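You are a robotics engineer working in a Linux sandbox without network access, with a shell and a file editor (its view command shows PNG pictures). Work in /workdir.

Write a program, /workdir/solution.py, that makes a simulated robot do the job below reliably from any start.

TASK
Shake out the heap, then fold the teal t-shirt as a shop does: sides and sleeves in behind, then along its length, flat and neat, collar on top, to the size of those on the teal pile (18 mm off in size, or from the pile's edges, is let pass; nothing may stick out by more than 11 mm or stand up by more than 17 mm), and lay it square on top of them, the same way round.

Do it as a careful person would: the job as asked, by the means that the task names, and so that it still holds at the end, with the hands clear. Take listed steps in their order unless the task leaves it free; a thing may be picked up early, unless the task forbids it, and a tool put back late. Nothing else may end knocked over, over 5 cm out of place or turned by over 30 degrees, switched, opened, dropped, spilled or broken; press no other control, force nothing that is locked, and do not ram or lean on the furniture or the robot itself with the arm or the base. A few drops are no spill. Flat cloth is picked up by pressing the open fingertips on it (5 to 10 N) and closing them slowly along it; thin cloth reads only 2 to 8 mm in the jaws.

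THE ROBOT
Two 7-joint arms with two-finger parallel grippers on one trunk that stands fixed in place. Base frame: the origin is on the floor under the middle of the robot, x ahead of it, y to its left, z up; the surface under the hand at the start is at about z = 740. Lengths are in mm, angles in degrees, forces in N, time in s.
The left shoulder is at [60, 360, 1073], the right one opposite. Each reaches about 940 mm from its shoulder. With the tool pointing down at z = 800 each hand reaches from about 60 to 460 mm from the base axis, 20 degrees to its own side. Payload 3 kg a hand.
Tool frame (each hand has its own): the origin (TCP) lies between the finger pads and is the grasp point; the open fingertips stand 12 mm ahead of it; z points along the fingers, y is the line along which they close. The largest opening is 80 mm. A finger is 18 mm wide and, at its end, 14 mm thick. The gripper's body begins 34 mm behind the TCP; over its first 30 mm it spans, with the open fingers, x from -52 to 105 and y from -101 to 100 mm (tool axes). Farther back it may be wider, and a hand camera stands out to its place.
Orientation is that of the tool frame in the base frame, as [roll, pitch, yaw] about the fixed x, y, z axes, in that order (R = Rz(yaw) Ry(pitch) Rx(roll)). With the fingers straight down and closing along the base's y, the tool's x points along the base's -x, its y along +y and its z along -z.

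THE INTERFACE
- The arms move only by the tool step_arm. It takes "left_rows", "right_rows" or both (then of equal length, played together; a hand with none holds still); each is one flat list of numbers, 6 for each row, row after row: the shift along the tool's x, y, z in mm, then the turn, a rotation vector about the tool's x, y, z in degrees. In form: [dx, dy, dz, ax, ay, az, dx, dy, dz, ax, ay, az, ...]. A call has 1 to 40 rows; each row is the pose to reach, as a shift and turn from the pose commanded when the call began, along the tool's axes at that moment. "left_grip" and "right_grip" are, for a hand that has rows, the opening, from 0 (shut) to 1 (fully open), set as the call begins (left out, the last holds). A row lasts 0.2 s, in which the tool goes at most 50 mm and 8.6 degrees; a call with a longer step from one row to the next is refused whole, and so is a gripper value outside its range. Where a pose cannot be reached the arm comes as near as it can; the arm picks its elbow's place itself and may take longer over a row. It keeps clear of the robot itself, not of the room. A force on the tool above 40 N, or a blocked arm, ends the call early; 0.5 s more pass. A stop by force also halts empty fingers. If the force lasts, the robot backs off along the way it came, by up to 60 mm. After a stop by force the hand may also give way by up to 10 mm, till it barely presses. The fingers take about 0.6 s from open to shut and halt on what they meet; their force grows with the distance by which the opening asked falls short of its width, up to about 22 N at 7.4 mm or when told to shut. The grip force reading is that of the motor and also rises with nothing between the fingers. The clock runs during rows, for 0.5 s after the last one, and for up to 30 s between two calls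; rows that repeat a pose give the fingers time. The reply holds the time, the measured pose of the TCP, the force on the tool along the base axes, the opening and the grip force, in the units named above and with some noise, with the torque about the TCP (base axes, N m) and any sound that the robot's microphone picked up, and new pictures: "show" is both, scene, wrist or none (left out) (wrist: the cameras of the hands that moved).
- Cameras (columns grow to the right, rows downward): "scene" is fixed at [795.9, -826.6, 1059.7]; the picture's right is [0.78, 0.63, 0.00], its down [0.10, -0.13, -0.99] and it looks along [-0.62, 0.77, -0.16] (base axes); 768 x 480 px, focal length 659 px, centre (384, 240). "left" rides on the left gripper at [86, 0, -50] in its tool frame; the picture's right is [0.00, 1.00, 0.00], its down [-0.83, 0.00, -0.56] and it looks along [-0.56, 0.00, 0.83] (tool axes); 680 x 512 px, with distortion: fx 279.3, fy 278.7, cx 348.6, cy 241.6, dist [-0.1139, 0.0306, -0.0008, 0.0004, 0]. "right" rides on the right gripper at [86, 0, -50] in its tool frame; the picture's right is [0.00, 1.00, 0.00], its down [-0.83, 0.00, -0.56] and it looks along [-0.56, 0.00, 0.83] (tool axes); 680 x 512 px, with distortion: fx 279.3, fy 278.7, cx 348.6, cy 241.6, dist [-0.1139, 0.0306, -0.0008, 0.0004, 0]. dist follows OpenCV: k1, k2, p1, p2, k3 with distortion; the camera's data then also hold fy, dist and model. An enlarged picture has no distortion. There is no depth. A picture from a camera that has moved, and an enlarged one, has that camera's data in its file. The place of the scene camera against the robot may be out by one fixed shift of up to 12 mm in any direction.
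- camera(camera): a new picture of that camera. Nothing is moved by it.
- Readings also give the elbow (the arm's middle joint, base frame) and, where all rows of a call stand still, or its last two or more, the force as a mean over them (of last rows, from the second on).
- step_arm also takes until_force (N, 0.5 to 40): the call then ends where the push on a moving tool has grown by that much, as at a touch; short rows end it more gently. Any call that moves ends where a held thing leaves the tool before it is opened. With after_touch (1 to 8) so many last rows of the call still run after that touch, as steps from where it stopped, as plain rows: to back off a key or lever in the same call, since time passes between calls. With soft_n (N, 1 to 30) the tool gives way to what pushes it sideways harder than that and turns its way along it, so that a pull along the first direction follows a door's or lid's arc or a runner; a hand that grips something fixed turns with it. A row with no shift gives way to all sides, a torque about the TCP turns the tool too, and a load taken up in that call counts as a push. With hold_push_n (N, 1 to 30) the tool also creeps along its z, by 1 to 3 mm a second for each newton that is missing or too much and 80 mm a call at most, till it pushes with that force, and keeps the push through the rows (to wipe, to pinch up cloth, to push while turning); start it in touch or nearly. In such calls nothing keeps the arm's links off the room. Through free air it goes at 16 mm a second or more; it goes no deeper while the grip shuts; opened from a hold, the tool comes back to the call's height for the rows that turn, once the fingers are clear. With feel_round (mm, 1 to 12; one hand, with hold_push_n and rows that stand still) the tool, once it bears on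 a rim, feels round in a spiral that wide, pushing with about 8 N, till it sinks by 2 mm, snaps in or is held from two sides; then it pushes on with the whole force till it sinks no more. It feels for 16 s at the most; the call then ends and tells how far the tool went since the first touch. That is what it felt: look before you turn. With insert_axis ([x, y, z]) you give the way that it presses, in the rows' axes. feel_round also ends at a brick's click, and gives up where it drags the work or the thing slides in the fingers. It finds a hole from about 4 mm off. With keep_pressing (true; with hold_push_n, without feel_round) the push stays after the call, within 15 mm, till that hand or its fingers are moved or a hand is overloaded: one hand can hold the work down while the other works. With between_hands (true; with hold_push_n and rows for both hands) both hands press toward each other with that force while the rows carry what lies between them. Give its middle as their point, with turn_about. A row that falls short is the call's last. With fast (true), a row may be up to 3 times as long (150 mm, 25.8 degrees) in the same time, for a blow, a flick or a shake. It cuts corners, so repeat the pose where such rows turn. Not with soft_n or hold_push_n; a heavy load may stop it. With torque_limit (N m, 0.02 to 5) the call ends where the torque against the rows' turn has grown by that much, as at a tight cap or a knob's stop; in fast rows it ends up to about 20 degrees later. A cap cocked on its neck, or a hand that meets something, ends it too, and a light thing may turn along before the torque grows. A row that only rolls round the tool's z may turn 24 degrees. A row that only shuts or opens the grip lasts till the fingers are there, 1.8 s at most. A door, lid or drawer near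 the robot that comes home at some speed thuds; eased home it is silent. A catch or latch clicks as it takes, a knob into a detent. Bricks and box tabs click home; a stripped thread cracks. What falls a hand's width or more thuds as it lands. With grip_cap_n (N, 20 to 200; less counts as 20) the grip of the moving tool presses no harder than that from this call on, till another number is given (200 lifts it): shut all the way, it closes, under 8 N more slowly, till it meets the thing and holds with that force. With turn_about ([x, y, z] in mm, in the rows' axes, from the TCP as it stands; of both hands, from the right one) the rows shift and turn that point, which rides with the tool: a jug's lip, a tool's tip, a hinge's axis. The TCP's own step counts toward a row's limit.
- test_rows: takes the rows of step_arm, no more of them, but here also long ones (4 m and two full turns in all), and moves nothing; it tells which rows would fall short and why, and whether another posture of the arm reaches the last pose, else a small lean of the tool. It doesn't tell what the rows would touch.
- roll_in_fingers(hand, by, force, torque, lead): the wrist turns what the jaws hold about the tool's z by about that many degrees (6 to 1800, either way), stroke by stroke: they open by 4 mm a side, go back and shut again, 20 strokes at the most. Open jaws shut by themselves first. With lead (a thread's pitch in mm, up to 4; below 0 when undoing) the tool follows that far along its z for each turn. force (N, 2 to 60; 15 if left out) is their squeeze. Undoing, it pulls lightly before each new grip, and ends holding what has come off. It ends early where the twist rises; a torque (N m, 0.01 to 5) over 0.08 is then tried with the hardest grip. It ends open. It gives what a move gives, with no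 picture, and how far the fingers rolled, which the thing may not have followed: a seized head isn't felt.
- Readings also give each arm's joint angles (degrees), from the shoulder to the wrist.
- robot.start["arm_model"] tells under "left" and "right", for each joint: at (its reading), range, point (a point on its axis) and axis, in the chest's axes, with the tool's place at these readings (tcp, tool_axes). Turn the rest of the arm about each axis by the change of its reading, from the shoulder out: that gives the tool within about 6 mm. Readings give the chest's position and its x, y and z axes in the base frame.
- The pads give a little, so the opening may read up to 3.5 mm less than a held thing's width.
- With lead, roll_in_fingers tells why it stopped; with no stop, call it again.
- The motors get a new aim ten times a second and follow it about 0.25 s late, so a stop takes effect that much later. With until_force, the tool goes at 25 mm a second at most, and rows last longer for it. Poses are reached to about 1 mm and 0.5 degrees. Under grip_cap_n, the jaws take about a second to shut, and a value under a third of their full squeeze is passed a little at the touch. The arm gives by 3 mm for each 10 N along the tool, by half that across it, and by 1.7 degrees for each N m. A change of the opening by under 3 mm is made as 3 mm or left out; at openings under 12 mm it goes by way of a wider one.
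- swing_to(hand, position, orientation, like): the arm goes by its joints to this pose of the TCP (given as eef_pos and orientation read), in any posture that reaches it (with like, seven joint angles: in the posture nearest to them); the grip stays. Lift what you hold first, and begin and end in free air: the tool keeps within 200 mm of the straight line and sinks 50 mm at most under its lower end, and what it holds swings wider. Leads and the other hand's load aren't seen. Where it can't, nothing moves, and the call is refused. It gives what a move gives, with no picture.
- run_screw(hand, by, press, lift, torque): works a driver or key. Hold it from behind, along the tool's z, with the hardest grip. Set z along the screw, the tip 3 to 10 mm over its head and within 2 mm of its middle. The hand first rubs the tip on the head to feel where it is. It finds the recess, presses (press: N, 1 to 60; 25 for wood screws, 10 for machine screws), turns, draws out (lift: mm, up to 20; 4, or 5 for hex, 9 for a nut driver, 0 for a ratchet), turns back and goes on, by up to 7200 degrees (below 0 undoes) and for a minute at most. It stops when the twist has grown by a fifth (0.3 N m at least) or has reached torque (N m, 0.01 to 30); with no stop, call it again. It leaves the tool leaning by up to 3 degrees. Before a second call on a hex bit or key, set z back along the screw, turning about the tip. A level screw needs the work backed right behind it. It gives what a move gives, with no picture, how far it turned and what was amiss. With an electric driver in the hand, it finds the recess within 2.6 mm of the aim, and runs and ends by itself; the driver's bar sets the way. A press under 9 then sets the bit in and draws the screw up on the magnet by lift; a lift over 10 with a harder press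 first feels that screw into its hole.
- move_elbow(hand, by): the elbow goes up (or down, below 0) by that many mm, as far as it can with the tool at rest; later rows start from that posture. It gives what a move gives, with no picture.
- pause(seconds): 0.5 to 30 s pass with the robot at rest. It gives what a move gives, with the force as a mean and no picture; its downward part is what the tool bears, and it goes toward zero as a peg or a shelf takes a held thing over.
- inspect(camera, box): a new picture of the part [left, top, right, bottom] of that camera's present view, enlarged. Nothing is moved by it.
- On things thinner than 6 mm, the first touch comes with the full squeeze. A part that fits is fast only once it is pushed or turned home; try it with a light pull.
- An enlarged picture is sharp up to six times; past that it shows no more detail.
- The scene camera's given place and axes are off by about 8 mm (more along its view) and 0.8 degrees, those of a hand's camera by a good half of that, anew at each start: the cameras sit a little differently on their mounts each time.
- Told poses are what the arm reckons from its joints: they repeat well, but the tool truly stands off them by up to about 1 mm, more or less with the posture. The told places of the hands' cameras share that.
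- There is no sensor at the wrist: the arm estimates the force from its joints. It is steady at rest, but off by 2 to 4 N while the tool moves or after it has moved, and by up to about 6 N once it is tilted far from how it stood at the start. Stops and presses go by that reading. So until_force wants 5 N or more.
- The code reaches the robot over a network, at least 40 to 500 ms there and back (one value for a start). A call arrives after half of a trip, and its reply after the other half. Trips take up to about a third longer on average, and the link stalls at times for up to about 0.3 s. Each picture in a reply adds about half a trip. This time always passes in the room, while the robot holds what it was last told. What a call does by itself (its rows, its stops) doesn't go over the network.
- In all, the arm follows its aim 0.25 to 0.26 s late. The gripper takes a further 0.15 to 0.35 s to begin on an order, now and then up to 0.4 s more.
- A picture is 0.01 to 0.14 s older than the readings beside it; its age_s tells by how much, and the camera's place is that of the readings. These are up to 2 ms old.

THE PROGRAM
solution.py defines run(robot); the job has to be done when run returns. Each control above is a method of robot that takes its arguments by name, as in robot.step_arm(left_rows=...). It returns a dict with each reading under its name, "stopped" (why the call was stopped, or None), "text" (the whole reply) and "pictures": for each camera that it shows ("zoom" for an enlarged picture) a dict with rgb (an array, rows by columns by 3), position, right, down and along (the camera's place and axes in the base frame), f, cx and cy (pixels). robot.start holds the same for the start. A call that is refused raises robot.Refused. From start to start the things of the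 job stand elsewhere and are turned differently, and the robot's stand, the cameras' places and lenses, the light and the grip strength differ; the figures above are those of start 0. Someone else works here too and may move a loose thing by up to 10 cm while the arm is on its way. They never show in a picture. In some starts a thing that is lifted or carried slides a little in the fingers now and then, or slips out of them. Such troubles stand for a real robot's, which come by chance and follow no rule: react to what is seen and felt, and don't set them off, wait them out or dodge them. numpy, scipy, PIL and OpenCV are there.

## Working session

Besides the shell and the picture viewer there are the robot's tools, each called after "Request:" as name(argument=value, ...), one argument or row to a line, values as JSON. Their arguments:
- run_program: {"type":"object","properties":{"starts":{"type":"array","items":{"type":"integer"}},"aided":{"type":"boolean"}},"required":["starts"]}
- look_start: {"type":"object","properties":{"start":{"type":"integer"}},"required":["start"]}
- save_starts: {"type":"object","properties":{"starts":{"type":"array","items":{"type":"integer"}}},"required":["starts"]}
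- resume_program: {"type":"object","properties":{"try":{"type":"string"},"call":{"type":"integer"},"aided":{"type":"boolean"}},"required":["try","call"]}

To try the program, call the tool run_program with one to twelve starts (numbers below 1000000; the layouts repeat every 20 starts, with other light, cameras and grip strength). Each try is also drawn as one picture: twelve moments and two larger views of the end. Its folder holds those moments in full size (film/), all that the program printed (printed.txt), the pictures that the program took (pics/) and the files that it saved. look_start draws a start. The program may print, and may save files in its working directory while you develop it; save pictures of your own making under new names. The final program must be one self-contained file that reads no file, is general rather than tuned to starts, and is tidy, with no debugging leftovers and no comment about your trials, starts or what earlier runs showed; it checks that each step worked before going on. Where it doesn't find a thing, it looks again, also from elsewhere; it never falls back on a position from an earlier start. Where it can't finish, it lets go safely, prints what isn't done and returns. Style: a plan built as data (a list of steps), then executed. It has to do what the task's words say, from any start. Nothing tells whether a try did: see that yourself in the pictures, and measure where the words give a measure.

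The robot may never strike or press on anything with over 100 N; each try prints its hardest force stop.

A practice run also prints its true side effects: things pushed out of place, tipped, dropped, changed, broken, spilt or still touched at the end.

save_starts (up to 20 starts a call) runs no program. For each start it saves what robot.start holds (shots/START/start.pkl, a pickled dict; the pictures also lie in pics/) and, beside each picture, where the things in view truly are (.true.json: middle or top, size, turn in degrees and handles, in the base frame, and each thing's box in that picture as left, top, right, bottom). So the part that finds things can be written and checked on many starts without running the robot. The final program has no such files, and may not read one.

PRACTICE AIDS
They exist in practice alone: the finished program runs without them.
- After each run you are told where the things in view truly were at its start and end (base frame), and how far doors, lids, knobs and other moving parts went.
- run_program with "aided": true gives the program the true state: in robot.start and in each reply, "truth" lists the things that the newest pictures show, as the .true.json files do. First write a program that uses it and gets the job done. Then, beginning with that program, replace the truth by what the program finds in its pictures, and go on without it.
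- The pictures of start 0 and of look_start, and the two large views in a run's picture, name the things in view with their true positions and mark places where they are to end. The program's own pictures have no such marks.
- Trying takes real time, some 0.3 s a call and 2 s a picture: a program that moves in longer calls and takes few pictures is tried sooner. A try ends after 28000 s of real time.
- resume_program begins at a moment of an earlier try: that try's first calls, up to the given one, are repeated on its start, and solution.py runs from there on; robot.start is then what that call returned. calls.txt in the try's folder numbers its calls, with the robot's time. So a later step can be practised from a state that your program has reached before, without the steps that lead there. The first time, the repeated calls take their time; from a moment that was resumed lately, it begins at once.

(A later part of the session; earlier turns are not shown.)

```bash
cd /workdir && cat src/mock.py src/kin.py src/offl.py src/strip.py src/mont.py; ls runs/013_start4 runs/013_start4/pics | head -90
```

```text
"""Dry run: checks row limits, reach and Python errors with a flat picture of the table."""
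import sys, os, pickle, runpy, json
sys.path.insert(0,'/workdir/src')
import numpy as np, cv2
from scipy.spatial.transform import Rotation as Rot
import kin
class Refused(Exception): pass
class Mock:
    Refused=Refused
    def __init__(s, textures, truth=None):
        s.start=pickle.load(open('/workdir/shots/0/start.pkl','rb'))
        s.start['truth']=json.load(open('/workdir/shots/0/pics/000_right.true.json'))['things']
        s.tex=textures; s.k=0; s.t=0; s.n=0
        s.P={h:np.array(s.start[h+'_eef_pos']) for h in('left','right')}
        s.R={h:Rot.from_euler('xyz',s.start[h+'_orientation'],degrees=True).as_matrix() for h in s.P}
        s.q={h:np.array(s.start[h+'_joint angles']) for h in s.P}
        s.w={h:80. for h in s.P}
    def reply(s,stopped=None):
        r={'stopped':stopped,'text':'','time':s.t,'pictures':{},'truth':s.start['truth']}
        for h in s.P:
            r.update({h+'_eef_pos':list(s.P[h].round(1)),h+'_orientation':list(Rot.from_matrix(s.R[h]).as_euler('xyz',degrees=True)),h+'_force':[0,0,0],h+'_gripper_width':s.w[h],h+'_grasp_force':20,h+'_joint angles':list(s.q[h])})
        return r
    def step_arm(s,fast=False,show=None,until_force=None,**kw):
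        s.n+=1; n=0; paths={}
        for h in s.P:
            rows=kw.get(h+'_rows')
            if rows is None:
                assert h+'_grip' not in kw,'grip without rows'
                continue
            rows=np.array(rows).reshape(-1,6); assert 1<=len(rows)<=40; assert n in(0,len(rows)); n=len(rows)
            if h+'_grip' in kw: assert 0<=kw[h+'_grip']<=1; s.w[h]=max(3.5,80*kw[h+'_grip'])
            paths[h]=[(s.P[h]+s.R[h]@r[:3],s.R[h]@Rot.from_rotvec(r[3:],degrees=True).as_matrix()) for r in rows]
        worst={}; close=1e9
        for i in range(n):
            for h in paths:
                p,R=paths[h][i]
                d=np.linalg.norm(p-s.P[h]); a=np.degrees(Rot.from_matrix(s.R[h].T@R).magnitude())
                assert d<=50*(3 if fast else 1)+.01 and a<=8.6*(3 if fast else 1),(s.n,h,i,d,a)
                q,e,ea=kin.ik(h,p,R,s.q[h]*[1,1,.9,1,.9,1,1],40)
                if e>2 or ea>1:
                    alt=kin.ik(h,p,R,np.array([0,10,0,110,0,80,s.q[h][6]],float),150)
                    if alt[1]<e: q,e,ea=alt
                if e>2 or ea>1: worst[h]=max(worst.get(h,(0,)),(round(e),round(ea),i,list(p.round()),list(q.round())))
                s.P[h],s.R[h],s.q[h]=p,R,q
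            close=min(close,s.gap())
        if worst: print('call',s.n,'unreachable',str(worst).replace('np.float64',''))
        if close<40: print('call',s.n,'arms close',round(close))
        s.t+=0.2*n+0.8
        r=s.reply()
        if show in('wrist','both'):
            for h in paths: r['pictures'][h]=s.pic(h,False)
        return r
    def gap(s):
        S={}
        for h in s.P:
            P,T,pts,ax=kin.fk(h,s.q[h],True); b=[]
            for a,c,r in((pts[1],pts[3],75),(pts[3],pts[4],70),(pts[4],P-T[:,2]*210,60),(P-T[:,2]*210,P-T[:,2]*100,50)):
                b+=[(*(a+(c-a)*t),r) for t in np.linspace(0,1,5)]
            b+=[(*(P+T@[0,y,-65]),35) for y in(-70,-35,0,35,70)]+[(*(P+T@[90,0,-55]),22),(*P,15)]
            S[h]=np.array(b)
        a,b=S['left'],S['right']
        return (np.linalg.norm(a[:,None,:3]-b[None,:,:3],axis=2)-a[:,None,3]-b[None,:,3]).min()
    def pic(s,h,adv=True):
        p=dict(s.start['pictures'][h]); R=s.R[h]
        p.update(position=s.P[h]+R@[86,0,-50],right=R@[0,1,0],down=R@[-.826,0,-.5635],along=R@[-.5635,0,.826])
        u,v=np.meshgrid(np.arange(680.),np.arange(512.))
        K=np.array([[p['f'],0,p['cx']],[0,p['fy'],p['cy']],[0,0,1]])
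        n=cv2.undistortPoints(np.stack([u,v],-1).reshape(-1,1,2),K,p['dist']).reshape(512,680,2)
        d=n[...,:1]*p['right']+n[...,1:]*p['down']+p['along']
        X=p['position']+d*((744-p['position'][2])/np.minimum(d[...,2:],-1e-3))
        tex=s.tex[min(s.k,len(s.tex)-1)]; s.k+=adv
        p['rgb']=cv2.remap(tex,((700-X[...,1])/2).astype('f4'),((950-X[...,0])/2).astype('f4'),cv2.INTER_LINEAR,borderValue=(120,110,100))
        return p
    def camera(s,camera):
        s.n+=1; return {'pictures':{camera:s.pic(camera)},'truth':s.start['truth'],'stopped':None,'text':''}
    def inspect(s,camera,box): s.n+=1; return {'pictures':{'zoom':s.pic(camera,False)},'stopped':None,'text':''}
    def swing_to(s,hand,position,orientation,like=None):
        s.n+=1; s.q[hand]=kin.ik(hand,s.P[hand],s.R[hand],like)[0]; return s.reply()
    def pause(s,seconds): s.n+=1; s.t+=seconds; return s.reply()

def texture(name):
    name,_,pile=name.partition('@'); px,py=map(float,pile.split(',')) if pile else (475,-702)
    rng=np.random.default_rng(0)
    im=np.clip(cv2.GaussianBlur(rng.normal(0,60,(400,900,1)),(0,0),2)[...,None]+[170,125,85],0,255).astype('u1')
    def poly(P,c=(45,100,88)): cv2.fillPoly(im,[np.int32([((700-y)/2,(950-x)/2) for x,y in P])],c)
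    def cake(x,y,d=1):
        poly([(x,y-35),(x+d*45,y),(x,y+35)],(225,150,160)); poly([(x,y-28),(x-d*40,y-20),(x-d*40,y+20),(x,y+28)],(200,160,60))
    poly([(px-114,py+102),(px+114,py+102),(px+114,py-102),(px-114,py-102)]); cake(px,py)
    half=[(0,172),(293,172),(270,235),(383,262),(444,140),(470,80),(488,55),(479,40),(474,20),(473,0)]
    T=half+[(a,-b) for a,b in half[::-1]]
    if name=='heap': poly([(497+110*np.cos(a),-275+100*np.sin(a)) for a in np.arange(0,6.2,.5)])
    if name=='blob': poly([(480,90),(600,-40),(560,-150),(400,-130)])
    if name=='tailR': poly([(480,-390),(560,-100),(500,110),(400,-100)])
    if name=='tailL': poly([(480,390),(560,100),(500,-110),(400,100)])
    if name=='tri': poly([(730,300),(730,-250),(560,-120),(420,120),(520,170)])
    if name=='sleeves': poly([(370+min(a,400),25+b) for a,b in T])
    if name=='hem': poly([(765-a,25+np.clip(b,-200,200)) for a,b in T]); cake(400,25,-1)
    if name=='wrong': poly([(765-a,25+np.clip(b,-200,200)) for a,b in T])
    if name=='flat': poly([(310+a,25+b) for a,b in T])
    if name=='side': poly([(310+a,25+min(b,106)) for a,b in T])
    if name=='strip': poly([(310+a,25+np.clip(b,-106,106)) for a,b in T])
    if name=='packet': poly([(310+max(a,244),25+np.clip(b,-106,106)) for a,b in T])
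    if name=='open': poly([(760-a,15+np.clip(b,-200,200)) for a,b in T])
    if name=='drawn': poly([(760-a,15+b) for a,b in T])
    if name=='side2': poly([(760-a,15+min(b,104)) for a,b in T])
    if name=='strip2': poly([(760-a,15+np.clip(b,-104,104)) for a,b in T])
    if name=='far': poly([(760-min(a,240),15+np.clip(b,-104,104)) for a,b in T])
    if name=='near': poly([(760-max(a,248),15+np.clip(b,-104,104)) for a,b in T])
    if name=='T': poly([(345+min(a,383),15+b) for a,b in T]); poly([(345+766-max(a,383),15+b) for a,b in T])
    return im
if __name__=='__main__':
    tex=[texture(n) for n in sys.argv[2:]]
    os.makedirs('/workdir/tmp/mock',exist_ok=True); os.chdir('/workdir/tmp/mock'); os.system('rm -f *')
    m=Mock(tex); G=runpy.run_path('/workdir/solution.py'); G['run'].__globals__['layout']=lambda r:int(sys.argv[1])
    G['run'](m); print('calls',m.n,'time',round(m.t))
import pickle, numpy as np
from scipy.spatial.transform import Rotation as Rot
from scipy.optimize import least_squares
M=pickle.load(open('/workdir/shots/0/start.pkl','rb'))['arm_model']
def rodr(a,t):
    K=np.array([[0,-a[2],a[1]],[a[2],0,-a[0]],[-a[1],a[0],0]])
    return np.eye(3)+np.sin(t)*K+(1-np.cos(t))*K@K
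def fk(h,q,full=False):
    m=M[h]; R=np.eye(3); t=np.array([0,0,1073.]); pts=[]; axs=[]
    for i in range(7):
        a=np.array(m['axis'][i]); a/=np.linalg.norm(a); p=np.array(m['point'][i])
        pts.append(R@p+t); axs.append(R@a)
        Q=rodr(a,np.radians(q[i]-m['at'][i]))
        t=t+R@(p-Q@p); R=R@Q
    P=R@np.array(m['tcp'])+t; T=R@np.array(m['tool_axes']).T
    return (P,T,np.array(pts),np.array(axs)) if full else (P,T)
def ik(h,p,R,q0=None,iters=150):
    m=M[h]; lo,hi=np.array(m['range']).T
    q=np.array(m['at'] if q0 is None else q0,float)
    for it in range(iters):
        P,T,pts,axs=fk(h,q,True)
        e=np.r_[(np.array(p)-P)/300,Rot.from_matrix(R@T.T).as_rotvec()]
        if np.linalg.norm(e)<1e-3: break
        J=np.vstack([np.cross(axs,P-pts).T/300,axs.T])
        n=np.linalg.norm(e)
        if n>0.3: e*=0.3/n
        w=np.ones(7)
        for _ in range(3):
            dq=w*((J*w).T@np.linalg.solve((J*w)@(J*w).T+1e-3*np.eye(6),e))
            bad=((q+np.degrees(dq)>hi)|(q+np.degrees(dq)<lo))&(w>0)
            if not bad.any(): break
            w[bad]=0
        q=np.clip(q+np.degrees(dq),lo,hi)
    P,T=fk(h,q)
    return q,np.linalg.norm(P-p),np.degrees(np.linalg.norm(Rot.from_matrix(R@T.T).as_rotvec()))
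import sys,glob,re,json,time; sys.path.insert(0,'/workdir/src')
src=''.join(open(f'/workdir/src/{n}.py').read() for n in ('lib','vis','cal','fit','choose'))
exec(src)
from mont import mont
def load(f):
    global plan_view
    im=cv2.imread(f)[...,::-1].copy()
    plan_view=lambda p,z=0: im
    t=json.load(open(f.replace('raw','dbg').replace('.png','.json'))) if glob.glob(f.replace('raw','dbg').replace('.png','.json')) else None
    ps=[p for p in patches(None) if p.middle[1]>-480]
    return (ps[0] if ps else None),t
def tile(p,f,crop=(50,370,175,505)):
    im=p.image[...,::-1].copy()
    return im
def finish(im,f,extra=''):
    im=im[50:370,175:505].copy()
    cv2.putText(im,re.sub(r'.*runs/(\d+)_start(\d+)/raw(.*).png',r'\1 s\2 \3',f),(3,16),0,0.55,(0,255,255),2)
    cv2.putText(im,extra,(3,312),0,0.55,(0,255,255),2)
    return im
import sys,glob,re,os; sys.path.insert(0,'/workdir/src')
import cv2, numpy as np
from mont import mont
# usage: strip.py run cols width starts... : one row of debug views per start
run,cols,w=sys.argv[1],int(sys.argv[2]),int(sys.argv[3])
skip=os.environ.get('SKIP','pile|heap|tail')
files=[]
for s in sys.argv[4:]:
    f=[x for x in sorted(glob.glob(f'runs/{run}_start{s}/dbg*.png')) if not re.search(skip,x)]
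    f+= [np.zeros((400,900,3),'u1')]*((-len(f))%cols)
    files+=f
ims=[]
for f in files:
    im=cv2.imread(f) if isinstance(f,str) else f
    im=(im[80:400,530:860] if isinstance(f,str) and 'done' in f else im[50:370,175:505]).copy()
    if isinstance(f,str): cv2.putText(im,re.sub(r'.*start(\d+)/dbg(.*).png',r's\1 \2',f),(3,18),0,0.65,(0,255,255),2)
    ims.append(im)
mont(ims,cols,w,'m.png')
import sys, glob, cv2, numpy as np
def mont(files, cols, w, out, crop=None, label=True):
    ims=[]
    for f in files:
        im=cv2.imread(f) if isinstance(f,str) else f
        if crop: im=im[crop[0]:crop[1],crop[2]:crop[3]]
        im=cv2.resize(im,(w,int(im.shape[0]*w/im.shape[1])),interpolation=cv2.INTER_AREA)
        if label and isinstance(f,str): cv2.putText(im,f.replace('runs/','').replace('pics/','').replace('.png','').replace('.jpg','').replace('start','s'),(3,14),0,0.45,(0,255,255),1)
        ims.append(im)
    H=max(i.shape[0] for i in ims)
    ims=[np.pad(i,((0,H-i.shape[0]),(0,0),(0,0))) for i in ims]
    while len(ims)%cols: ims.append(np.zeros_like(ims[0]))
    cv2.imwrite('/workdir/tmp/'+out,np.vstack([np.hstack(ims[i:i+cols]) for i in range(0,len(ims),cols)]))
if __name__=='__main__':
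    mont(sys.argv[3:],int(sys.argv[1]),int(sys.argv[2]),'m.png')
runs/013_start4:
calls.txt
dbg00_pile.json
dbg00_pile.png
dbg01_heap.json
dbg01_heap.png
dbg02_tail.json
dbg02_tail.png
dbg03_tail.json
dbg03_tail.png
dbg04_diagonal.json
dbg04_diagonal.png
dbg05_sleeves.json
dbg05_sleeves.png
dbg06_hem.json
dbg06_hem.png
dbg07_side.json
dbg07_side.png
dbg08_strip.json
dbg08_strip.png
dbg09_packet.json
dbg09_packet.png
dbg10_pile.json
dbg10_pile.png
film
film.png
log.txt
pics
printed.txt
raw00_pile.png
raw01_heap.png
raw02_tail.png
raw03_tail.png
raw04_diagonal.png
raw05_sleeves.png
raw06_hem.png
raw07_side.png
raw08_strip.png
raw09_packet.png
raw10_pile.png
solution.py

runs/013_start4/pics:
000_left.json
000_left.png
000_right.json
000_right.png
000_scene.json
000_scene.png
001_left.json
001_left.png
001_right.json
001_right.png
002_left.json
002_left.png
002_right.json
002_right.png
004_left.json
004_left.png
004_right.json
004_right.png
005_left.json
005_left.png
005_right.json
005_right.png
006_left.json
006_left.png
006_right.json
006_right.png
010_right.json
010_right.png
012_right.json
012_right.png
015_right.json
015_right.png
024_left.json
024_left.png
033_right.json
033_right.png
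048_right.json
048_right.png
064_right.json
064_right.png
078_right.json
078_right.png
084_left.json
084_left.png
084_right.json
084_right.png
090_zoom.json
```

```bash
cd /workdir && ls runs/013_start6/pics | grep png | tail -12; ls runs/013_start11/pics | grep png | tail -14; ls runs/013_start4/pics | grep png | tail -12; ls runs/013_start10/pics | grep png | tail -8; ls runs/013_start0/pics | grep png | tail -8
```

```text
167_left.png
167_right.png
171_zoom.png
173_right.png
178_scene.png
179_right.png
182_right.png
183_zoom.png
185_zoom.png
195_right.png
196_zoom.png
198_zoom.png
112_zoom.png
116_right.png
121_left.png
121_right.png
125_zoom.png
127_right.png
132_scene.png
133_right.png
136_right.png
137_zoom.png
140_zoom.png
148_right.png
149_zoom.png
151_zoom.png
084_right.png
090_zoom.png
092_right.png
098_left.png
098_right.png
103_zoom.png
106_right.png
110_left.png
110_right.png
114_zoom.png
117_right.png
119_right.png
099_left.png
099_right.png
104_zoom.png
106_right.png
112_left.png
112_right.png
117_zoom.png
120_right.png
145_right.png
150_zoom.png
152_right.png
156_left.png
156_right.png
160_zoom.png
162_right.png
165_right.png
```

View /workdir/runs/013_start4/film.png

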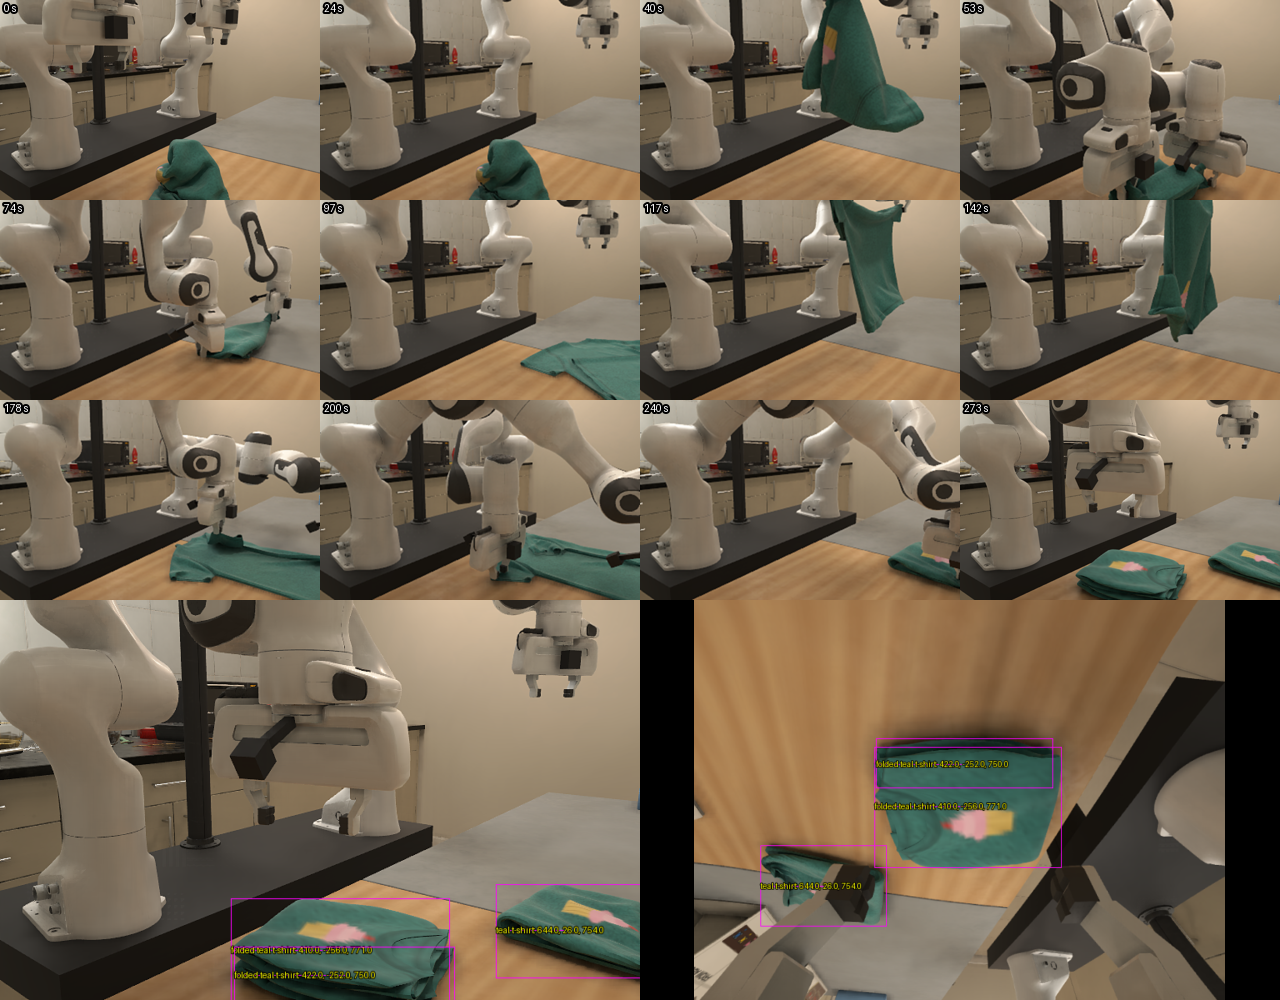

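```bash
cd /workdir && python3 src/mont.py 3 520 runs/013_start4/pics/090_zoom.png runs/013_start4/pics/103_zoom.png runs/013_start4/pics/114_zoom.png runs/013_start11/pics/112_zoom.png runs/013_start11/pics/125_zoom.png runs/013_start10/pics/104_zoom.png runs/013_start0/pics/150_zoom.png runs/013_start0/pics/160_zoom.png runs/013_start6/pics/171_zoom.png && cp tmp/m.png tmp/m1.png && python3 src/mont.py 3 520 runs/013_start6/pics/178_scene.png runs/013_start6/pics/179_right.png runs/013_start6/pics/183_zoom.png runs/013_start11/pics/132_scene.png runs/013_start11/pics/133_right.png runs/013_start11/pics/137_zoom.png runs/013_start11/pics/140_zoom.png runs/013_start6/pics/185_zoom.png runs/013_start11/pics/127_right.png
```

```text
(no output)
```

View /workdir/tmp/m1.png

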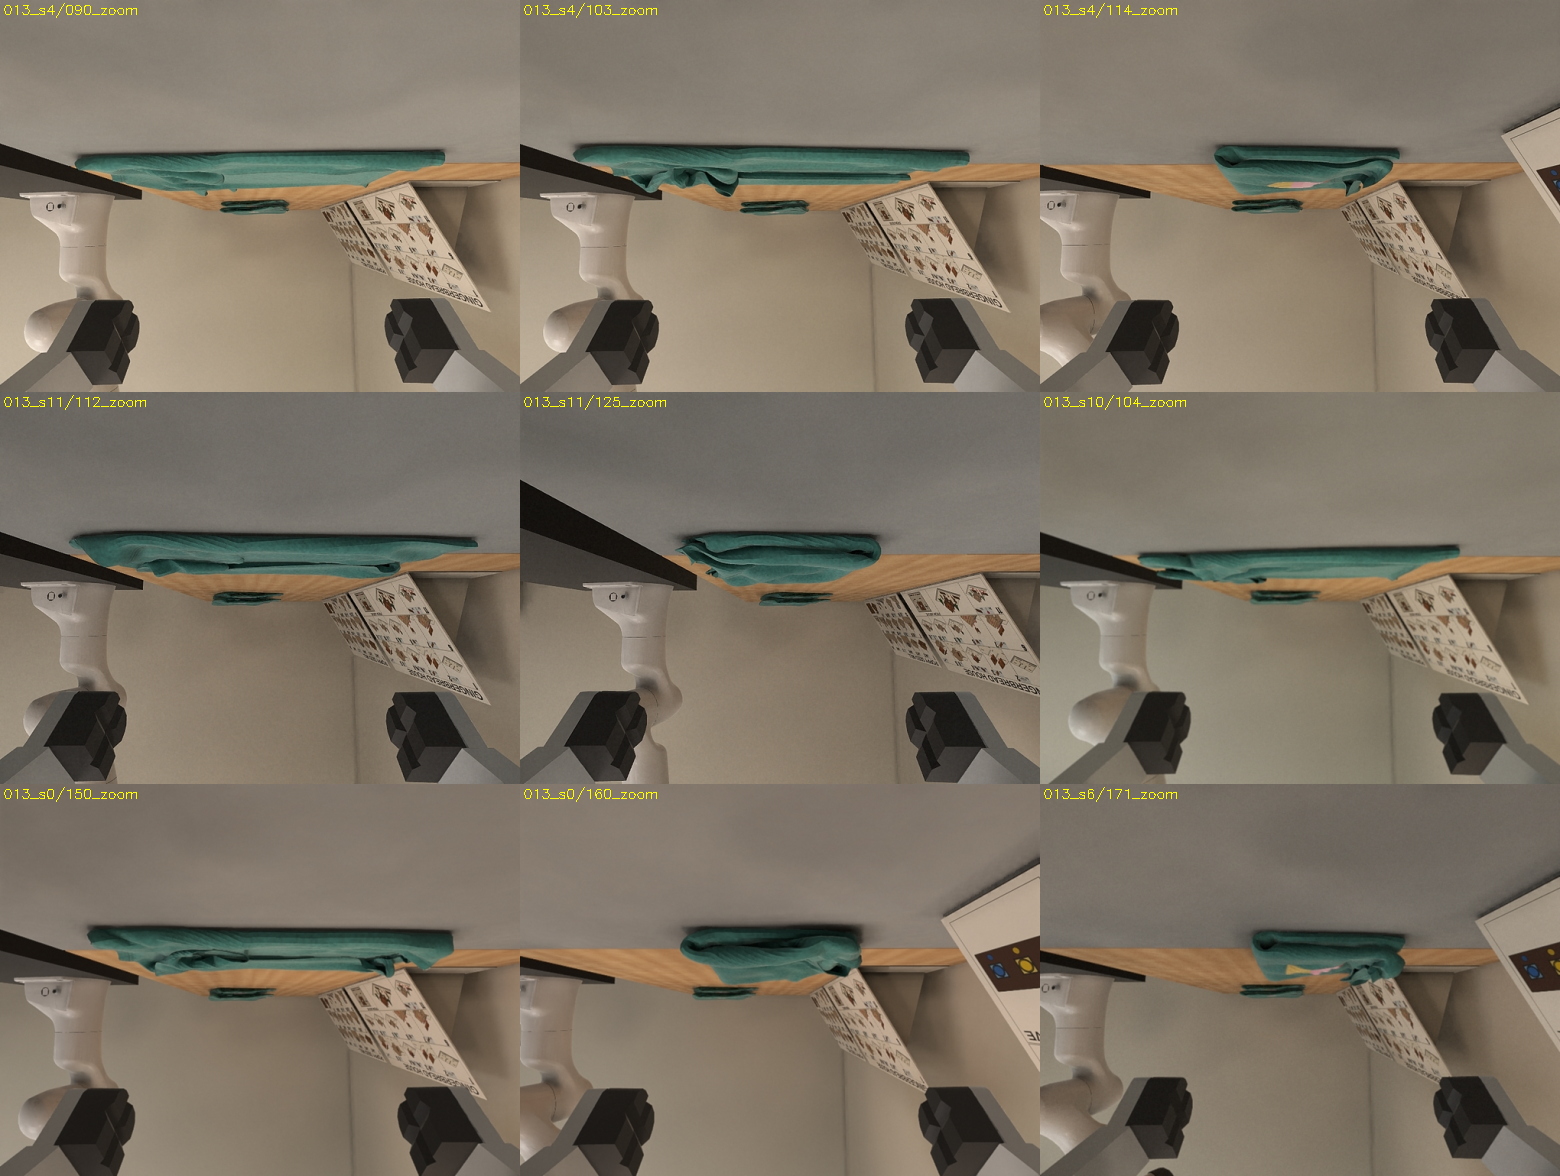

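View /workdir/tmp/m.png

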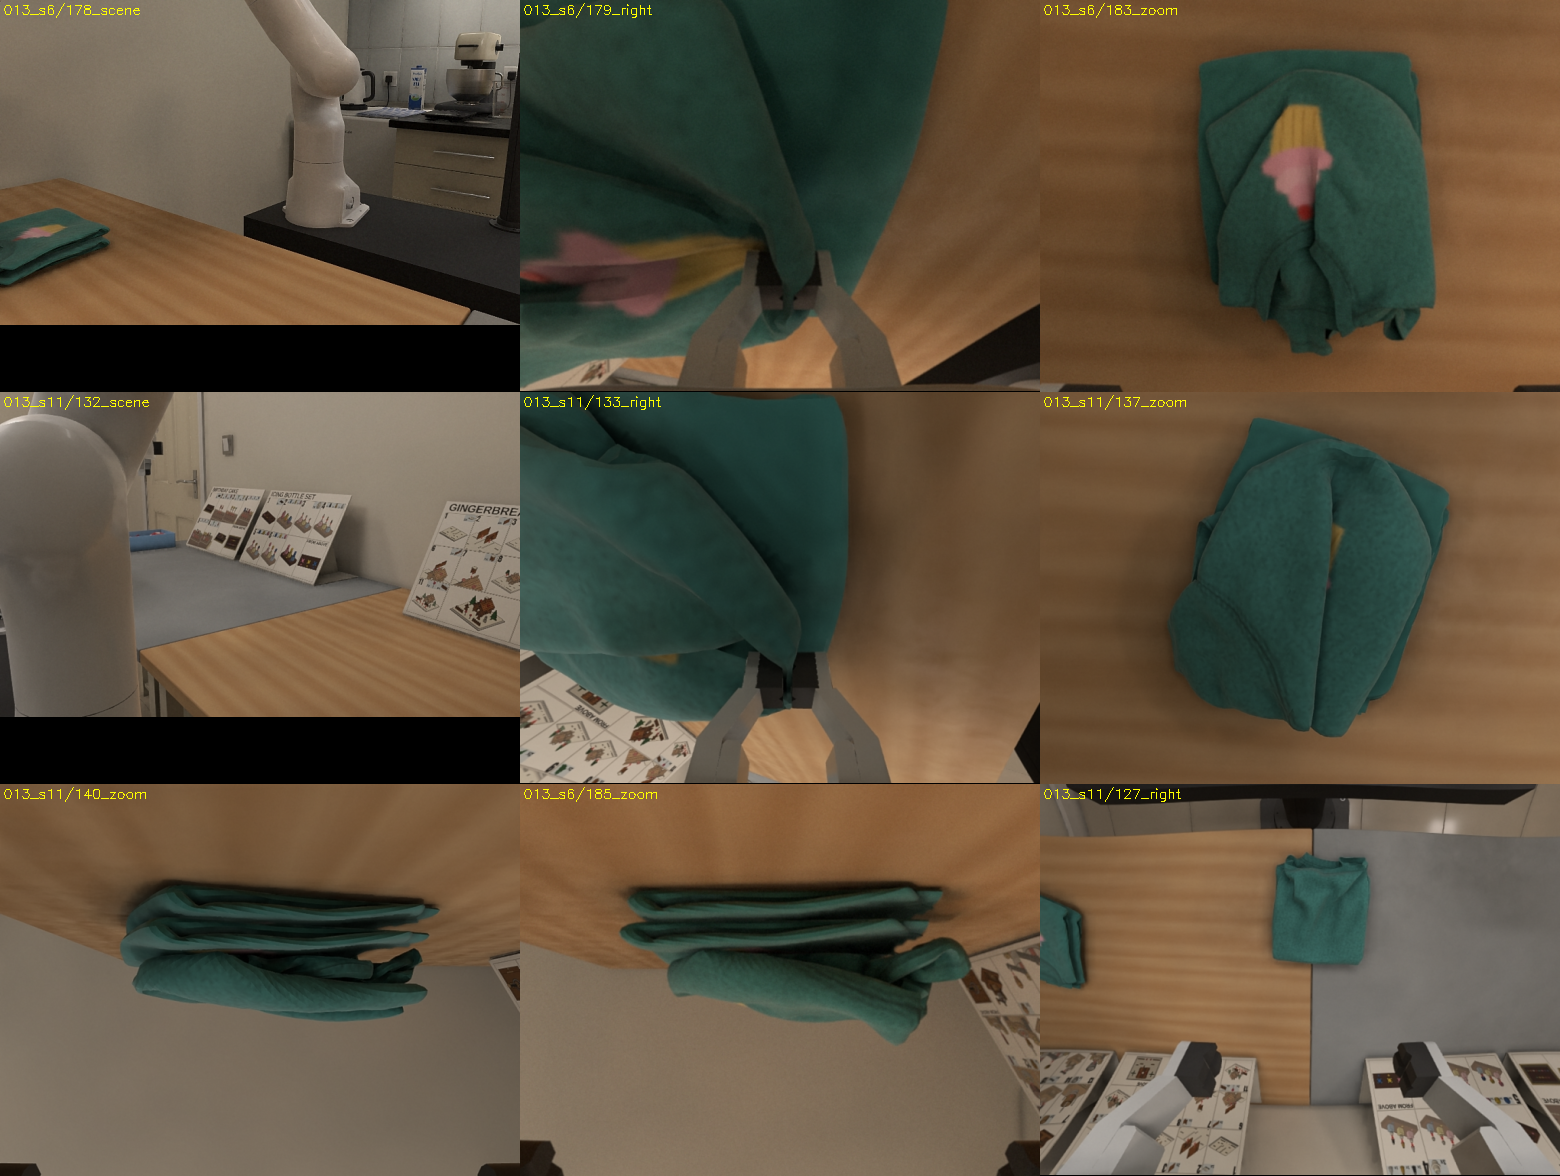

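```bash
cd /workdir && for s in 4 0 9 1 5 8; do echo "== $s"; grep -A14 "COURSE" runs/013_start$s/log.txt | grep -v "^   T" | cut -c1-330; cat runs/013_start$s/printed.txt | tail -3; done; grep -l "push" runs/*/log.txt | head -40
```

```text
== 4
COURSE (array([391.70054995,  48.88476538]), -5.0497735325629804) 15
#92 beside t=261.8 wall=1475 stop=None
   r p=[575.0, -792.3, 763.1] err=1.4/0.1 F=[-0.4, 0.1, -0.5] w=79.9 q=[-39, 47, -1, 96, 2, 37, -148]
#93 push t=267.5 wall=1484 stop=None
   r p=[454.6, -432.6, 761.7] err=1.0/0.1 F=[0.6, -1.5, -0.2] w=79.9 q=[-10, 20, 0, 153, 1, 6, -116]
#94 push t=269.3 wall=1488 stop=stopped in row 6 (right hand): the force on the tool passed its limit at 40 N (the readings are from after the stop); the commanded pose is now the measured one
   r p=[434.7, -369.7, 763.3] err=307.2/16.9 F=[-0.3, 0.1, -0.3] w=79.9 q=[2, 18, -2, 158, 6, 4, -107] stops so far: 1, the hardest at 40 N stopped in row 6 (right hand): the force on the tool passed its limit at 40 N (the readings are from after the stop); the commanded pose is now the measured one
FAILED stopped in row 6 (right hand): the force on the tool passed its limit at 40 N (the readings are from after the stop); the commanded pose is now the measured one
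#95 clear t=270.6 wall=1489 stop=None
   l p=[440.5, 460.1, 1080.4] err=0.1/0.0 F=[-1.3, 1.5, 1.2] w=79.9 q=[-36, -29, 20, 145, 10, 64, -53]
   r p=[435.0, -369.8, 763.6] err=0.4/0.1 F=[-0.5, -0.2, -0.4] w=79.9 q=[2, 18, -2, 158, 6, 4, -107] stops so far: 1, the hardest at 40 N
== 0
COURSE (array([424.26091461,  41.86028807]), 1.3923745582541898) 19
#131 beside t=425.5 wall=2125 stop=None
   r p=[443.7, -847.7, 762.6] err=0.7/0.2 F=[-1.8, 3.1, 0.1] w=79.6 q=[-46, 41, -5, 109, 6, 30, -134] stops so far: 1, the hardest at 40 N
#132 push t=431.1 wall=2135 stop=stopped in row 23 (right hand): the force on the tool passed its limit at 40 N (the readings are from after the stop); the commanded pose is now the measured one
   r p=[499.6, -530.2, 762.7] err=67.0/2.4 F=[0.3, 3.6, -1.0] w=79.6 q=[-22, 26, 1, 141, -2, 14, -117] stops so far: 2, the hardest at 40 N stopped in row 23 (right hand): the force on the tool passed its limit at 40 N (the readings are from after the stop); the commanded pose is now the measured one
FAILED stopped in row 23 (right hand): the force on the tool passed its limit at 40 N (the readings are from after the stop); the commanded pose is now the measured one
#133 clear t=432.6 wall=2138 stop=None
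   l p=[440.4, 459.8, 1080.9] err=0.1/0.0 F=[0.6, -0.6, 0.0] w=80.0 q=[-32, -29, 16, 145, 8, 63, -52]
   r p=[499.6, -530.5, 762.9] err=0.4/0.1 F=[0.2, 3.8, -0.9] w=79.6 q=[-22, 26, 1, 140, -2, 14, -117] stops so far: 2, the hardest at 40 N
#134 up t=433.8 wall=2139 stop=None
   l p=[440.4, 459.8, 1080.9] err=0.1/0.0 F=[0.6, -0.6, -0.1] w=80.0 q=[-32, -29, 16, 145, 8, 63, -52] stops so far: 2, the hardest at 40 N
== 9
COURSE (array([ 500., -258.]), -6.0) 5
#100 beside t=287.5 wall=1513 stop=None
   r p=[444.9, -879.5, 761.9] err=0.5/0.3 F=[-1.1, 0.9, 1.0] w=79.9 q=[-65, 45, 12, 102, -16, 34, -127]
#101 push t=293.6 wall=1523 stop=stopped in row 27 (right hand): the force on the tool passed its limit at 40 N (the readings are from after the stop); the commanded pose is now the measured one
   r p=[480.3, -509.7, 763.6] err=136.1/1.7 F=[-2.6, 1.8, 1.2] w=79.9 q=[-36, 24, 12, 144, -22, 13, -89] stops so far: 1, the hardest at 40 N stopped in row 27 (right hand): the force on the tool passed its limit at 40 N (the readings are from after the stop); the commanded pose is now the measured one
FAILED stopped in row 27 (right hand): the force on the tool passed its limit at 40 N (the readings are from after the stop); the commanded pose is now the measured one
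#102 clear t=294.9 wall=1525 stop=None
   l p=[439.5, 460.1, 1079.4] err=0.0/0.0 F=[1.4, -1.2, 0.2] w=79.9 q=[44, -46, -50, 143, -35, 73, -15]
   r p=[480.4, -510.0, 763.9] err=0.4/0.1 F=[-2.5, 2.0, 1.3] w=79.9 q=[-36, 24, 12, 144, -22, 13, -89] stops so far: 1, the hardest at 40 N
#103 up t=295.9 wall=1526 stop=None
   l p=[439.5, 460.1, 1079.4] err=0.0/0.0 F=[1.3, -1.1, 0.2] w=79.9 q=[44, -46, -50, 143, -35, 73, -15] stops so far: 1, the hardest at 40 N
== 1
== 5
== 8
runs/012_start0/log.txt
runs/012_start1/log.txt
runs/012_start10/log.txt
runs/012_start11/log.txt
runs/012_start2/log.txt
runs/012_start3/log.txt
runs/012_start4/log.txt
runs/012_start5/log.txt
runs/012_start6/log.txt
runs/012_start7/log.txt
runs/012_start8/log.txt
runs/013_start0/log.txt
runs/013_start4/log.txt
runs/013_start9/log.txt
```

```bash
cd /workdir && cat src/e8.py; for s in 0 1 2 3 4 5 6 7 8 9 10 11; do echo "== $s"; grep -A1 -E " push" runs/012_start$s/log.txt | grep -v "^   T" | grep -v '^--'| cut -c1-200; grep PILE runs/012_start$s/log.txt | cut -c1-250; done
```

```text
def run(robot):
    k = layout(robot)
    A = Arms(robot)
    A.note(robot.start)
    PARK = {h: ((440, 460 * SIDE[h], 1080), down(-30 * SIDE[h])) for h in HANDS}
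    mid = (25, 0)[k % 2]
    A.move({"right": ((450, -250, 1080), down(0)), "left": PARK["left"]})

    def clearance(s, slant, pitch, yaw):
        far, near = ("left", "right") if s == 1 else ("right", "left")
        log("=== side", s, "slant", slant, "pitch", pitch, "yaw", yaw, "mid", mid)
        try:
            Rn = lean(down(yaw * s, pitch), (0, s), slant)
            A.move({far: ((760, mid + s * 160, 900), down(0)), near: ((400, mid - s * 100, 950), Rn)}, tag="pre")
            A.move({far: ((760, mid + s * 160, 860), None), near: ((400, mid + s * 250, 860), Rn)}, tag="hover")
            A.move({far: ((760, mid + s * 160, 765), None), near: ((400, mid + s * 250, 765), Rn)}, tag="down")
            arc = np.linspace(0, np.pi, 13)[1:]
            g = {far: [((760, mid + s * (105 + 55 * np.cos(a)), 765 + 45 * np.sin(a)), None) for a in arc],
                 near: [((400, mid + s * (105 + 145 * np.cos(a)), 765 + 115 * np.sin(a)), None) for a in arc]}
            for i in range(0, 12, 3):
                A.move({h: v[i:i + 3] for h, v in g.items()}, tag="arc", show="scene" if i == 3 and s == 1 else "none")
            A.move({h: (A.cmd[h][0] + (0, 0, 120), None) for h in HANDS}, tag="up")
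        except Trouble as e:
            log("TROUBLE", e)
            A.cmd = {h: A.pose(h) for h in HANDS}
        try:
            A.move({near: ((440, -s * 300, 1080), down(0))}, tag="back")
            A.move({far: ((440, s * 300, 1080), down(0))}, tag="back")
        except Trouble as e:
            log("TROUBLE", e)

    slant, pitch, yaw = [(0, 0, 0), (12, 0, 0), (20, 0, 0), (0, -20, 0), (12, -20, 0), (0, 0, 30)][k // 2 % 6]
    clearance(1, slant, pitch, yaw)
    A.move({"left": PARK["left"]})

    def boxes(name):
        c = vec(A.boxes[0][0])
        A.move({"right": [(at(A.cmd["right"][0], max(A.cmd["right"][0][2], 900)), None), ((c[0] + 50, c[1], 1150), down(0, -25))]}, hold=1, tag="look")
        A.picture("right")
        log("BOXES", name, A.boxes)
        upper = max(A.boxes, key=lambda b: b[0][2])
        lower = min(A.boxes, key=lambda b: b[0][2])
        return vec(lower[0][:2]), lower[1]

    def push(c, th, s, length, turn, slip, slant, z):
        n = s * left_of(toward(th))
        def pose(c, th, gap):
            n = s * left_of(toward(th))
            return at(c - n * (107.5 + gap), z), lean(down(90 + th), n, slant)
        gap = 9 * np.cos(np.radians(slant)) + 12 * np.sin(np.radians(slant))
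        p, R = pose(c, th, gap + 25)
        A.move({"right": [(at(p, 900), R), (p, R)]}, grip={"right": 1}, tag="beside")
        way = [pose(c, th, gap)]
        for i in range(20):
            th += turn / 20
            c = c + length / 20 * s * left_of(toward(th + slip))
            way.append(pose(c, th, gap))
        log("AIM", c.round(), round(th, 1))
        A.boxes = [(list(at(c, 771)), th, 0)]
        A.move({"right": way}, step=16, tag="push", show="wrist")
        A.boxes = [(list(at(c, 771)), th, 0)]
        A.move({"right": pose(c, th, gap + 25)}, tag="off")

    A.move({"right": ((500, -500, 1250), down(0, -20))})
    A.picture("right")
    heap = A.truth["centre"]
    A.move({"right": [(at(heap, 950), down(0)), (at(heap, 810), down(0))]}, tag="heap")
    A.move({"right": (None, None)}, grip={"right": 0}, tag="shut")
    A.move({"left": ((400, 640, 1150), down(0))})
    A.move({"right": [(at(heap, 1050), None), ((450, 100, 1050), None), ((450, 300, 830), None)]}, tag="away")
    A.move({"right": [(None, None)] * 3 + [((450, 100, 1000), None)]}, grip={"right": 1}, tag="drop")
    c, th = boxes("start")
    push(c, th, 1, 120, 0, 0, 0, 759)
    c, th = boxes("straight")
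    sign = -1 if th > 0 else 1
    turn, slip = [(15, 0), (30, 0), (45, 0), (0, 12), (0, 22), (30, -15), (45, -20), (30, 12), (0, -18), (60, -25), (20, 10), (20, -10)][k % 12]
    log("TURN", sign * turn, "SLIP", sign * slip)
    push(c, th, 1, 250, sign * turn, sign * slip, 0, 759)
    c, th = boxes("curve")
    push(c, th, -1, 250, -sign * turn, sign * slip, 30, 758)
    c, th = boxes("back")
    push(c, th, -1, 60, 0, 0, 0, 778)
    c, th = boxes("upper only")
== 0
#24 push t=71.5 wall=178 stop=None
   r p=[484.8, -703.7, 760.0] err=1.0/0.1 F=[-0.6, 1.4, -1.3] w=79.8 q=[-61, 35, 20, 124, -28, 24, -94]
#29 push t=87.6 wall=191 stop=None
   r p=[526.7, -457.6, 758.8] err=0.4/0.1 F=[-0.3, 2.0, -0.5] w=79.8 q=[-40, 30, 22, 137, -37, 18, -78]
#34 push t=105.6 wall=205 stop=None
   r p=[524.7, -472.4, 757.8] err=0.2/0.1 F=[-1.5, 3.0, -0.2] w=79.8 q=[-37, 33, 28, 131, -74, 47, -29]
#39 push t=121.8 wall=217 stop=None
   r p=[522.0, -527.4, 778.2] err=0.7/0.2 F=[-0.9, 2.9, -0.1] w=79.8 q=[-50, 28, 25, 136, -32, 22, -74]
== 1
#24 push t=64.8 wall=185 stop=None
   r p=[464.1, -736.7, 758.8] err=0.3/0.1 F=[0.2, -0.3, -1.1] w=79.8 q=[-67, 36, 21, 123, -29, 26, -111]
#29 push t=80.5 wall=200 stop=None
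   r p=[454.8, -485.4, 759.3] err=0.9/0.2 F=[0.2, -0.7, -0.5] w=79.8 q=[-49, 25, 22, 148, -46, 13, -103]
#34 push t=97.7 wall=216 stop=None
   r p=[453.2, -509.2, 757.5] err=0.6/0.3 F=[-0.5, 0.6, -2.0] w=79.8 q=[-100, -83, 119, 143, 92, 41, -147]
#39 push t=113.1 wall=229 stop=None
   r p=[452.0, -571.7, 778.2] err=0.2/0.2 F=[1.0, 0.0, -1.0] w=79.8 q=[-128, -66, 110, 138, 87, 60, -168]
== 2
#24 push t=60.7 wall=166 stop=None
   r p=[504.6, -603.3, 758.8] err=0.5/0.2 F=[-0.1, 0.0, -0.2] w=79.6 q=[-27, 29, -1, 134, 1, 17, -140]
#29 push t=76.2 wall=182 stop=None
   r p=[411.1, -364.4, 758.4] err=0.6/0.2 F=[0.8, 0.2, 0.3] w=79.6 q=[8, 18, -2, 160, 26, 1, -89]
#34 push t=89.8 wall=197 stop=None
   r p=[428.2, -393.4, 758.5] err=0.7/0.3 F=[-0.3, 2.3, 0.1] w=79.6 q=[24, 22, -26, 150, -103, 18, -16]
#39 push t=105.5 wall=210 stop=None
   r p=[454.8, -440.3, 778.1] err=0.8/0.3 F=[-0.9, 1.7, 0.0] w=79.6 q=[18, 19, -22, 152, 36, 12, -152]
== 3
#24 push t=58.2 wall=178 stop=None
   r p=[466.0, -722.0, 758.9] err=0.7/0.1 F=[-2.7, -1.5, 2.6] w=79.8 q=[-112, 78, 71, 119, -89, 68, -57]
#29 push t=71.5 wall=192 stop=None
   r p=[518.6, -478.1, 759.6] err=0.7/0.1 F=[-2.8, -1.8, 2.7] w=79.7 q=[-95, 80, 72, 133, -94, 70, -28]
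#34 push t=85.5 wall=206 stop=None
   r p=[603.7, -517.5, 758.0] err=0.1/0.3 F=[-3.2, 1.6, 3.0] w=79.8 q=[-62, 63, 59, 110, -88, 80, -28]
#39 push t=100.0 wall=219 stop=None
   r p=[543.5, -551.6, 778.2] err=0.5/0.1 F=[-0.8, 0.3, 4.0] w=79.8 q=[-92, 67, 68, 125, -82, 60, -39]
== 4
#24 push t=62.9 wall=185 stop=None
   r p=[536.5, -635.3, 758.9] err=0.7/0.2 F=[0.1, -1.1, -1.2] w=79.9 q=[-70, 42, 36, 121, -48, 32, -102] stops so far: 2, the hardest at 40 N
#29 push t=78.5 wall=197 stop=None
   r p=[561.2, -387.2, 761.7] err=2.8/1.0 F=[-0.3, -4.6, 6.3] w=79.9 q=[-47, 38, 38, 130, -51, 29, -74] stops so far: 2, the hardest at 40 N
#34 push t=92.6 wall=208 stop=stopped in row 11 (right hand): the force on the tool passed its limit at 40 N (the readings are from after the stop); the commanded pose is now the measured one
   r p=[404.7, -297.4, 757.5] err=157.2/0.3 F=[-1.9, -1.5, -2.2] w=79.9 q=[-95, -40, 130, 164, 3, -7, -85] stops so far: 3, the hardest at 40 N stopped in row 11 (right hand): the force on the tool pa
#39 push t=109.6 wall=221 stop=None
   r p=[503.8, -447.3, 778.3] err=0.3/0.1 F=[-1.4, 0.6, -0.4] w=79.9 q=[-70, 36, 50, 139, -63, 31, -94] stops so far: 3, the hardest at 40 N
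== 5
#24 push t=58.5 wall=185 stop=None
   r p=[534.8, -663.5, 758.9] err=1.0/0.1 F=[-1.4, 1.2, 2.9] w=79.9 q=[-82, 51, 48, 117, -61, 41, -88] stops so far: 2, the hardest at 40 N
#29 push t=73.1 wall=197 stop=None
   r p=[455.2, -404.4, 759.6] err=0.7/0.3 F=[-1.0, -0.1, 0.8] w=79.9 q=[-67, 34, 46, 147, -73, 25, -20] stops so far: 2, the hardest at 40 N
#34 push t=86.1 wall=207 stop=None
   r p=[560.6, -440.4, 758.8] err=0.9/0.4 F=[-1.7, 3.3, -0.4] w=79.9 q=[-133, -45, 135, 136, -1, 10, -88] stops so far: 2, the hardest at 40 N
#39 push t=100.6 wall=220 stop=None
   r p=[521.8, -518.2, 778.6] err=0.6/0.3 F=[-1.8, 3.7, -0.5] w=79.9 q=[-143, -40, 130, 133, 61, 34, -141] stops so far: 2, the hardest at 40 N
== 6
#18 push t=53.3 wall=160 stop=None
   r p=[574.4, -654.2, 759.5] err=0.8/0.2 F=[0.0, -1.4, 1.3] w=80.0 q=[-54, 41, 23, 114, -31, 31, -101]
#23 push t=68.2 wall=173 stop=stopped in row 22 (right hand): the force on the tool passed its limit at 40 N (the readings are from after the stop); the commanded pose is now the measured one
   r p=[488.7, -396.7, 761.3] err=14.6/2.0 F=[0.7, -0.3, 1.4] w=80.0 q=[-25, 24, 14, 147, -28, 12, -35] stops so far: 1, the hardest at 40 N stopped in row 22 (right hand): the force on the tool passe
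#28 push t=80.9 wall=186 stop=None
   r p=[597.2, -442.8, 758.0] err=0.8/0.2 F=[0.4, 2.0, 2.7] w=80.0 q=[-30, 37, 26, 122, -80, 44, -41] stops so far: 1, the hardest at 40 N
#33 push t=95.0 wall=198 stop=None
   r p=[545.8, -513.7, 778.2] err=0.4/0.2 F=[0.8, 0.3, 0.7] w=80.0 q=[-45, 30, 24, 132, -30, 23, -63] stops so far: 1, the hardest at 40 N
== 7
#18 push t=56.9 wall=173 stop=None
   r p=[497.0, -633.5, 758.3] err=1.4/0.2 F=[-0.1, 0.8, -0.9] w=79.9 q=[-48, 31, 13, 131, -20, 20, -104]
#23 push t=72.0 wall=184 stop=None
   r p=[445.2, -400.6, 759.3] err=0.7/0.3 F=[-1.0, -0.5, 1.9] w=79.9 q=[-27, 21, 12, 153, -38, 7, -96]
#28 push t=89.3 wall=197 stop=None
   r p=[501.7, -400.1, 757.3] err=1.0/0.3 F=[1.1, 1.4, -0.7] w=79.9 q=[-116, -46, 130, 143, 21, 16, -91]
#33 push t=104.9 wall=210 stop=None
   r p=[459.6, -462.3, 777.6] err=0.6/0.2 F=[0.3, 0.9, 0.7] w=79.9 q=[-137, -29, 134, 147, 61, 24, -145]
== 8
#24 push t=60.9 wall=168 stop=None
   r p=[531.2, -683.0, 759.4] err=0.5/0.2 F=[-0.9, 0.7, 0.4] w=79.8 q=[-23, 36, -10, 120, 14, 25, -111]
#29 push t=74.2 wall=183 stop=None
   r p=[686.5, -491.9, 759.0] err=0.6/0.3 F=[-4.2, -3.3, 5.5] w=79.8 q=[-3, 44, -9, 104, 11, 33, -88]
#34 push t=88.1 wall=198 stop=None
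   r p=[574.7, -461.8, 758.0] err=0.2/0.4 F=[-0.7, -0.3, -1.3] w=79.8 q=[11, 35, -16, 123, -36, 35, -45]
#39 push t=101.7 wall=210 stop=None
   r p=[621.3, -540.4, 778.1] err=0.2/0.3 F=[-0.8, 2.1, 1.0] w=79.8 q=[-10, 35, -7, 117, 9, 28, -96]
== 9
== 10
#24 push t=57.0 wall=164 stop=None
   r p=[489.6, -622.6, 758.6] err=0.4/0.2 F=[1.3, -0.5, -0.1] w=80.0 q=[-55, 31, 19, 133, -30, 20, -88]
#29 push t=71.4 wall=180 stop=None
   r p=[476.9, -387.5, 758.9] err=0.8/0.4 F=[0.6, -1.7, 0.3] w=80.0 q=[-33, 25, 21, 147, -43, 13, -72]
#34 push t=88.6 wall=198 stop=None
   r p=[526.7, -392.9, 758.4] err=0.7/0.3 F=[-0.9, -1.1, 0.0] w=80.0 q=[-121, -46, 132, 137, 12, 24, -78]
#39 push t=103.0 wall=211 stop=None
   r p=[477.8, -456.0, 777.8] err=0.6/0.2 F=[0.9, 0.2, 0.7] w=80.0 q=[-136, -31, 134, 144, 60, 26, -134]
== 11
#24 push t=55.4 wall=163 stop=None
   r p=[492.4, -674.4, 758.9] err=0.4/0.1 F=[0.4, -1.2, 0.4] w=80.0 q=[-28, 32, -7, 128, 11, 20, -113]
#29 push t=68.9 wall=177 stop=None
   r p=[601.5, -443.3, 758.1] err=1.0/0.1 F=[-0.3, -1.3, 0.2] w=80.0 q=[-5, 33, -3, 125, 5, 22, -104]
#34 push t=83.6 wall=192 stop=None
   r p=[535.9, -449.5, 758.0] err=0.6/0.3 F=[0.3, -0.4, 0.4] w=80.0 q=[8, 31, -13, 130, -43, 34, -39]
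#39 push t=97.0 wall=205 stop=None
   r p=[561.1, -512.6, 778.0] err=0.7/0.2 F=[0.4, 0.8, 1.1] w=80.0 q=[-10, 28, -6, 131, 7, 21, -93]
```

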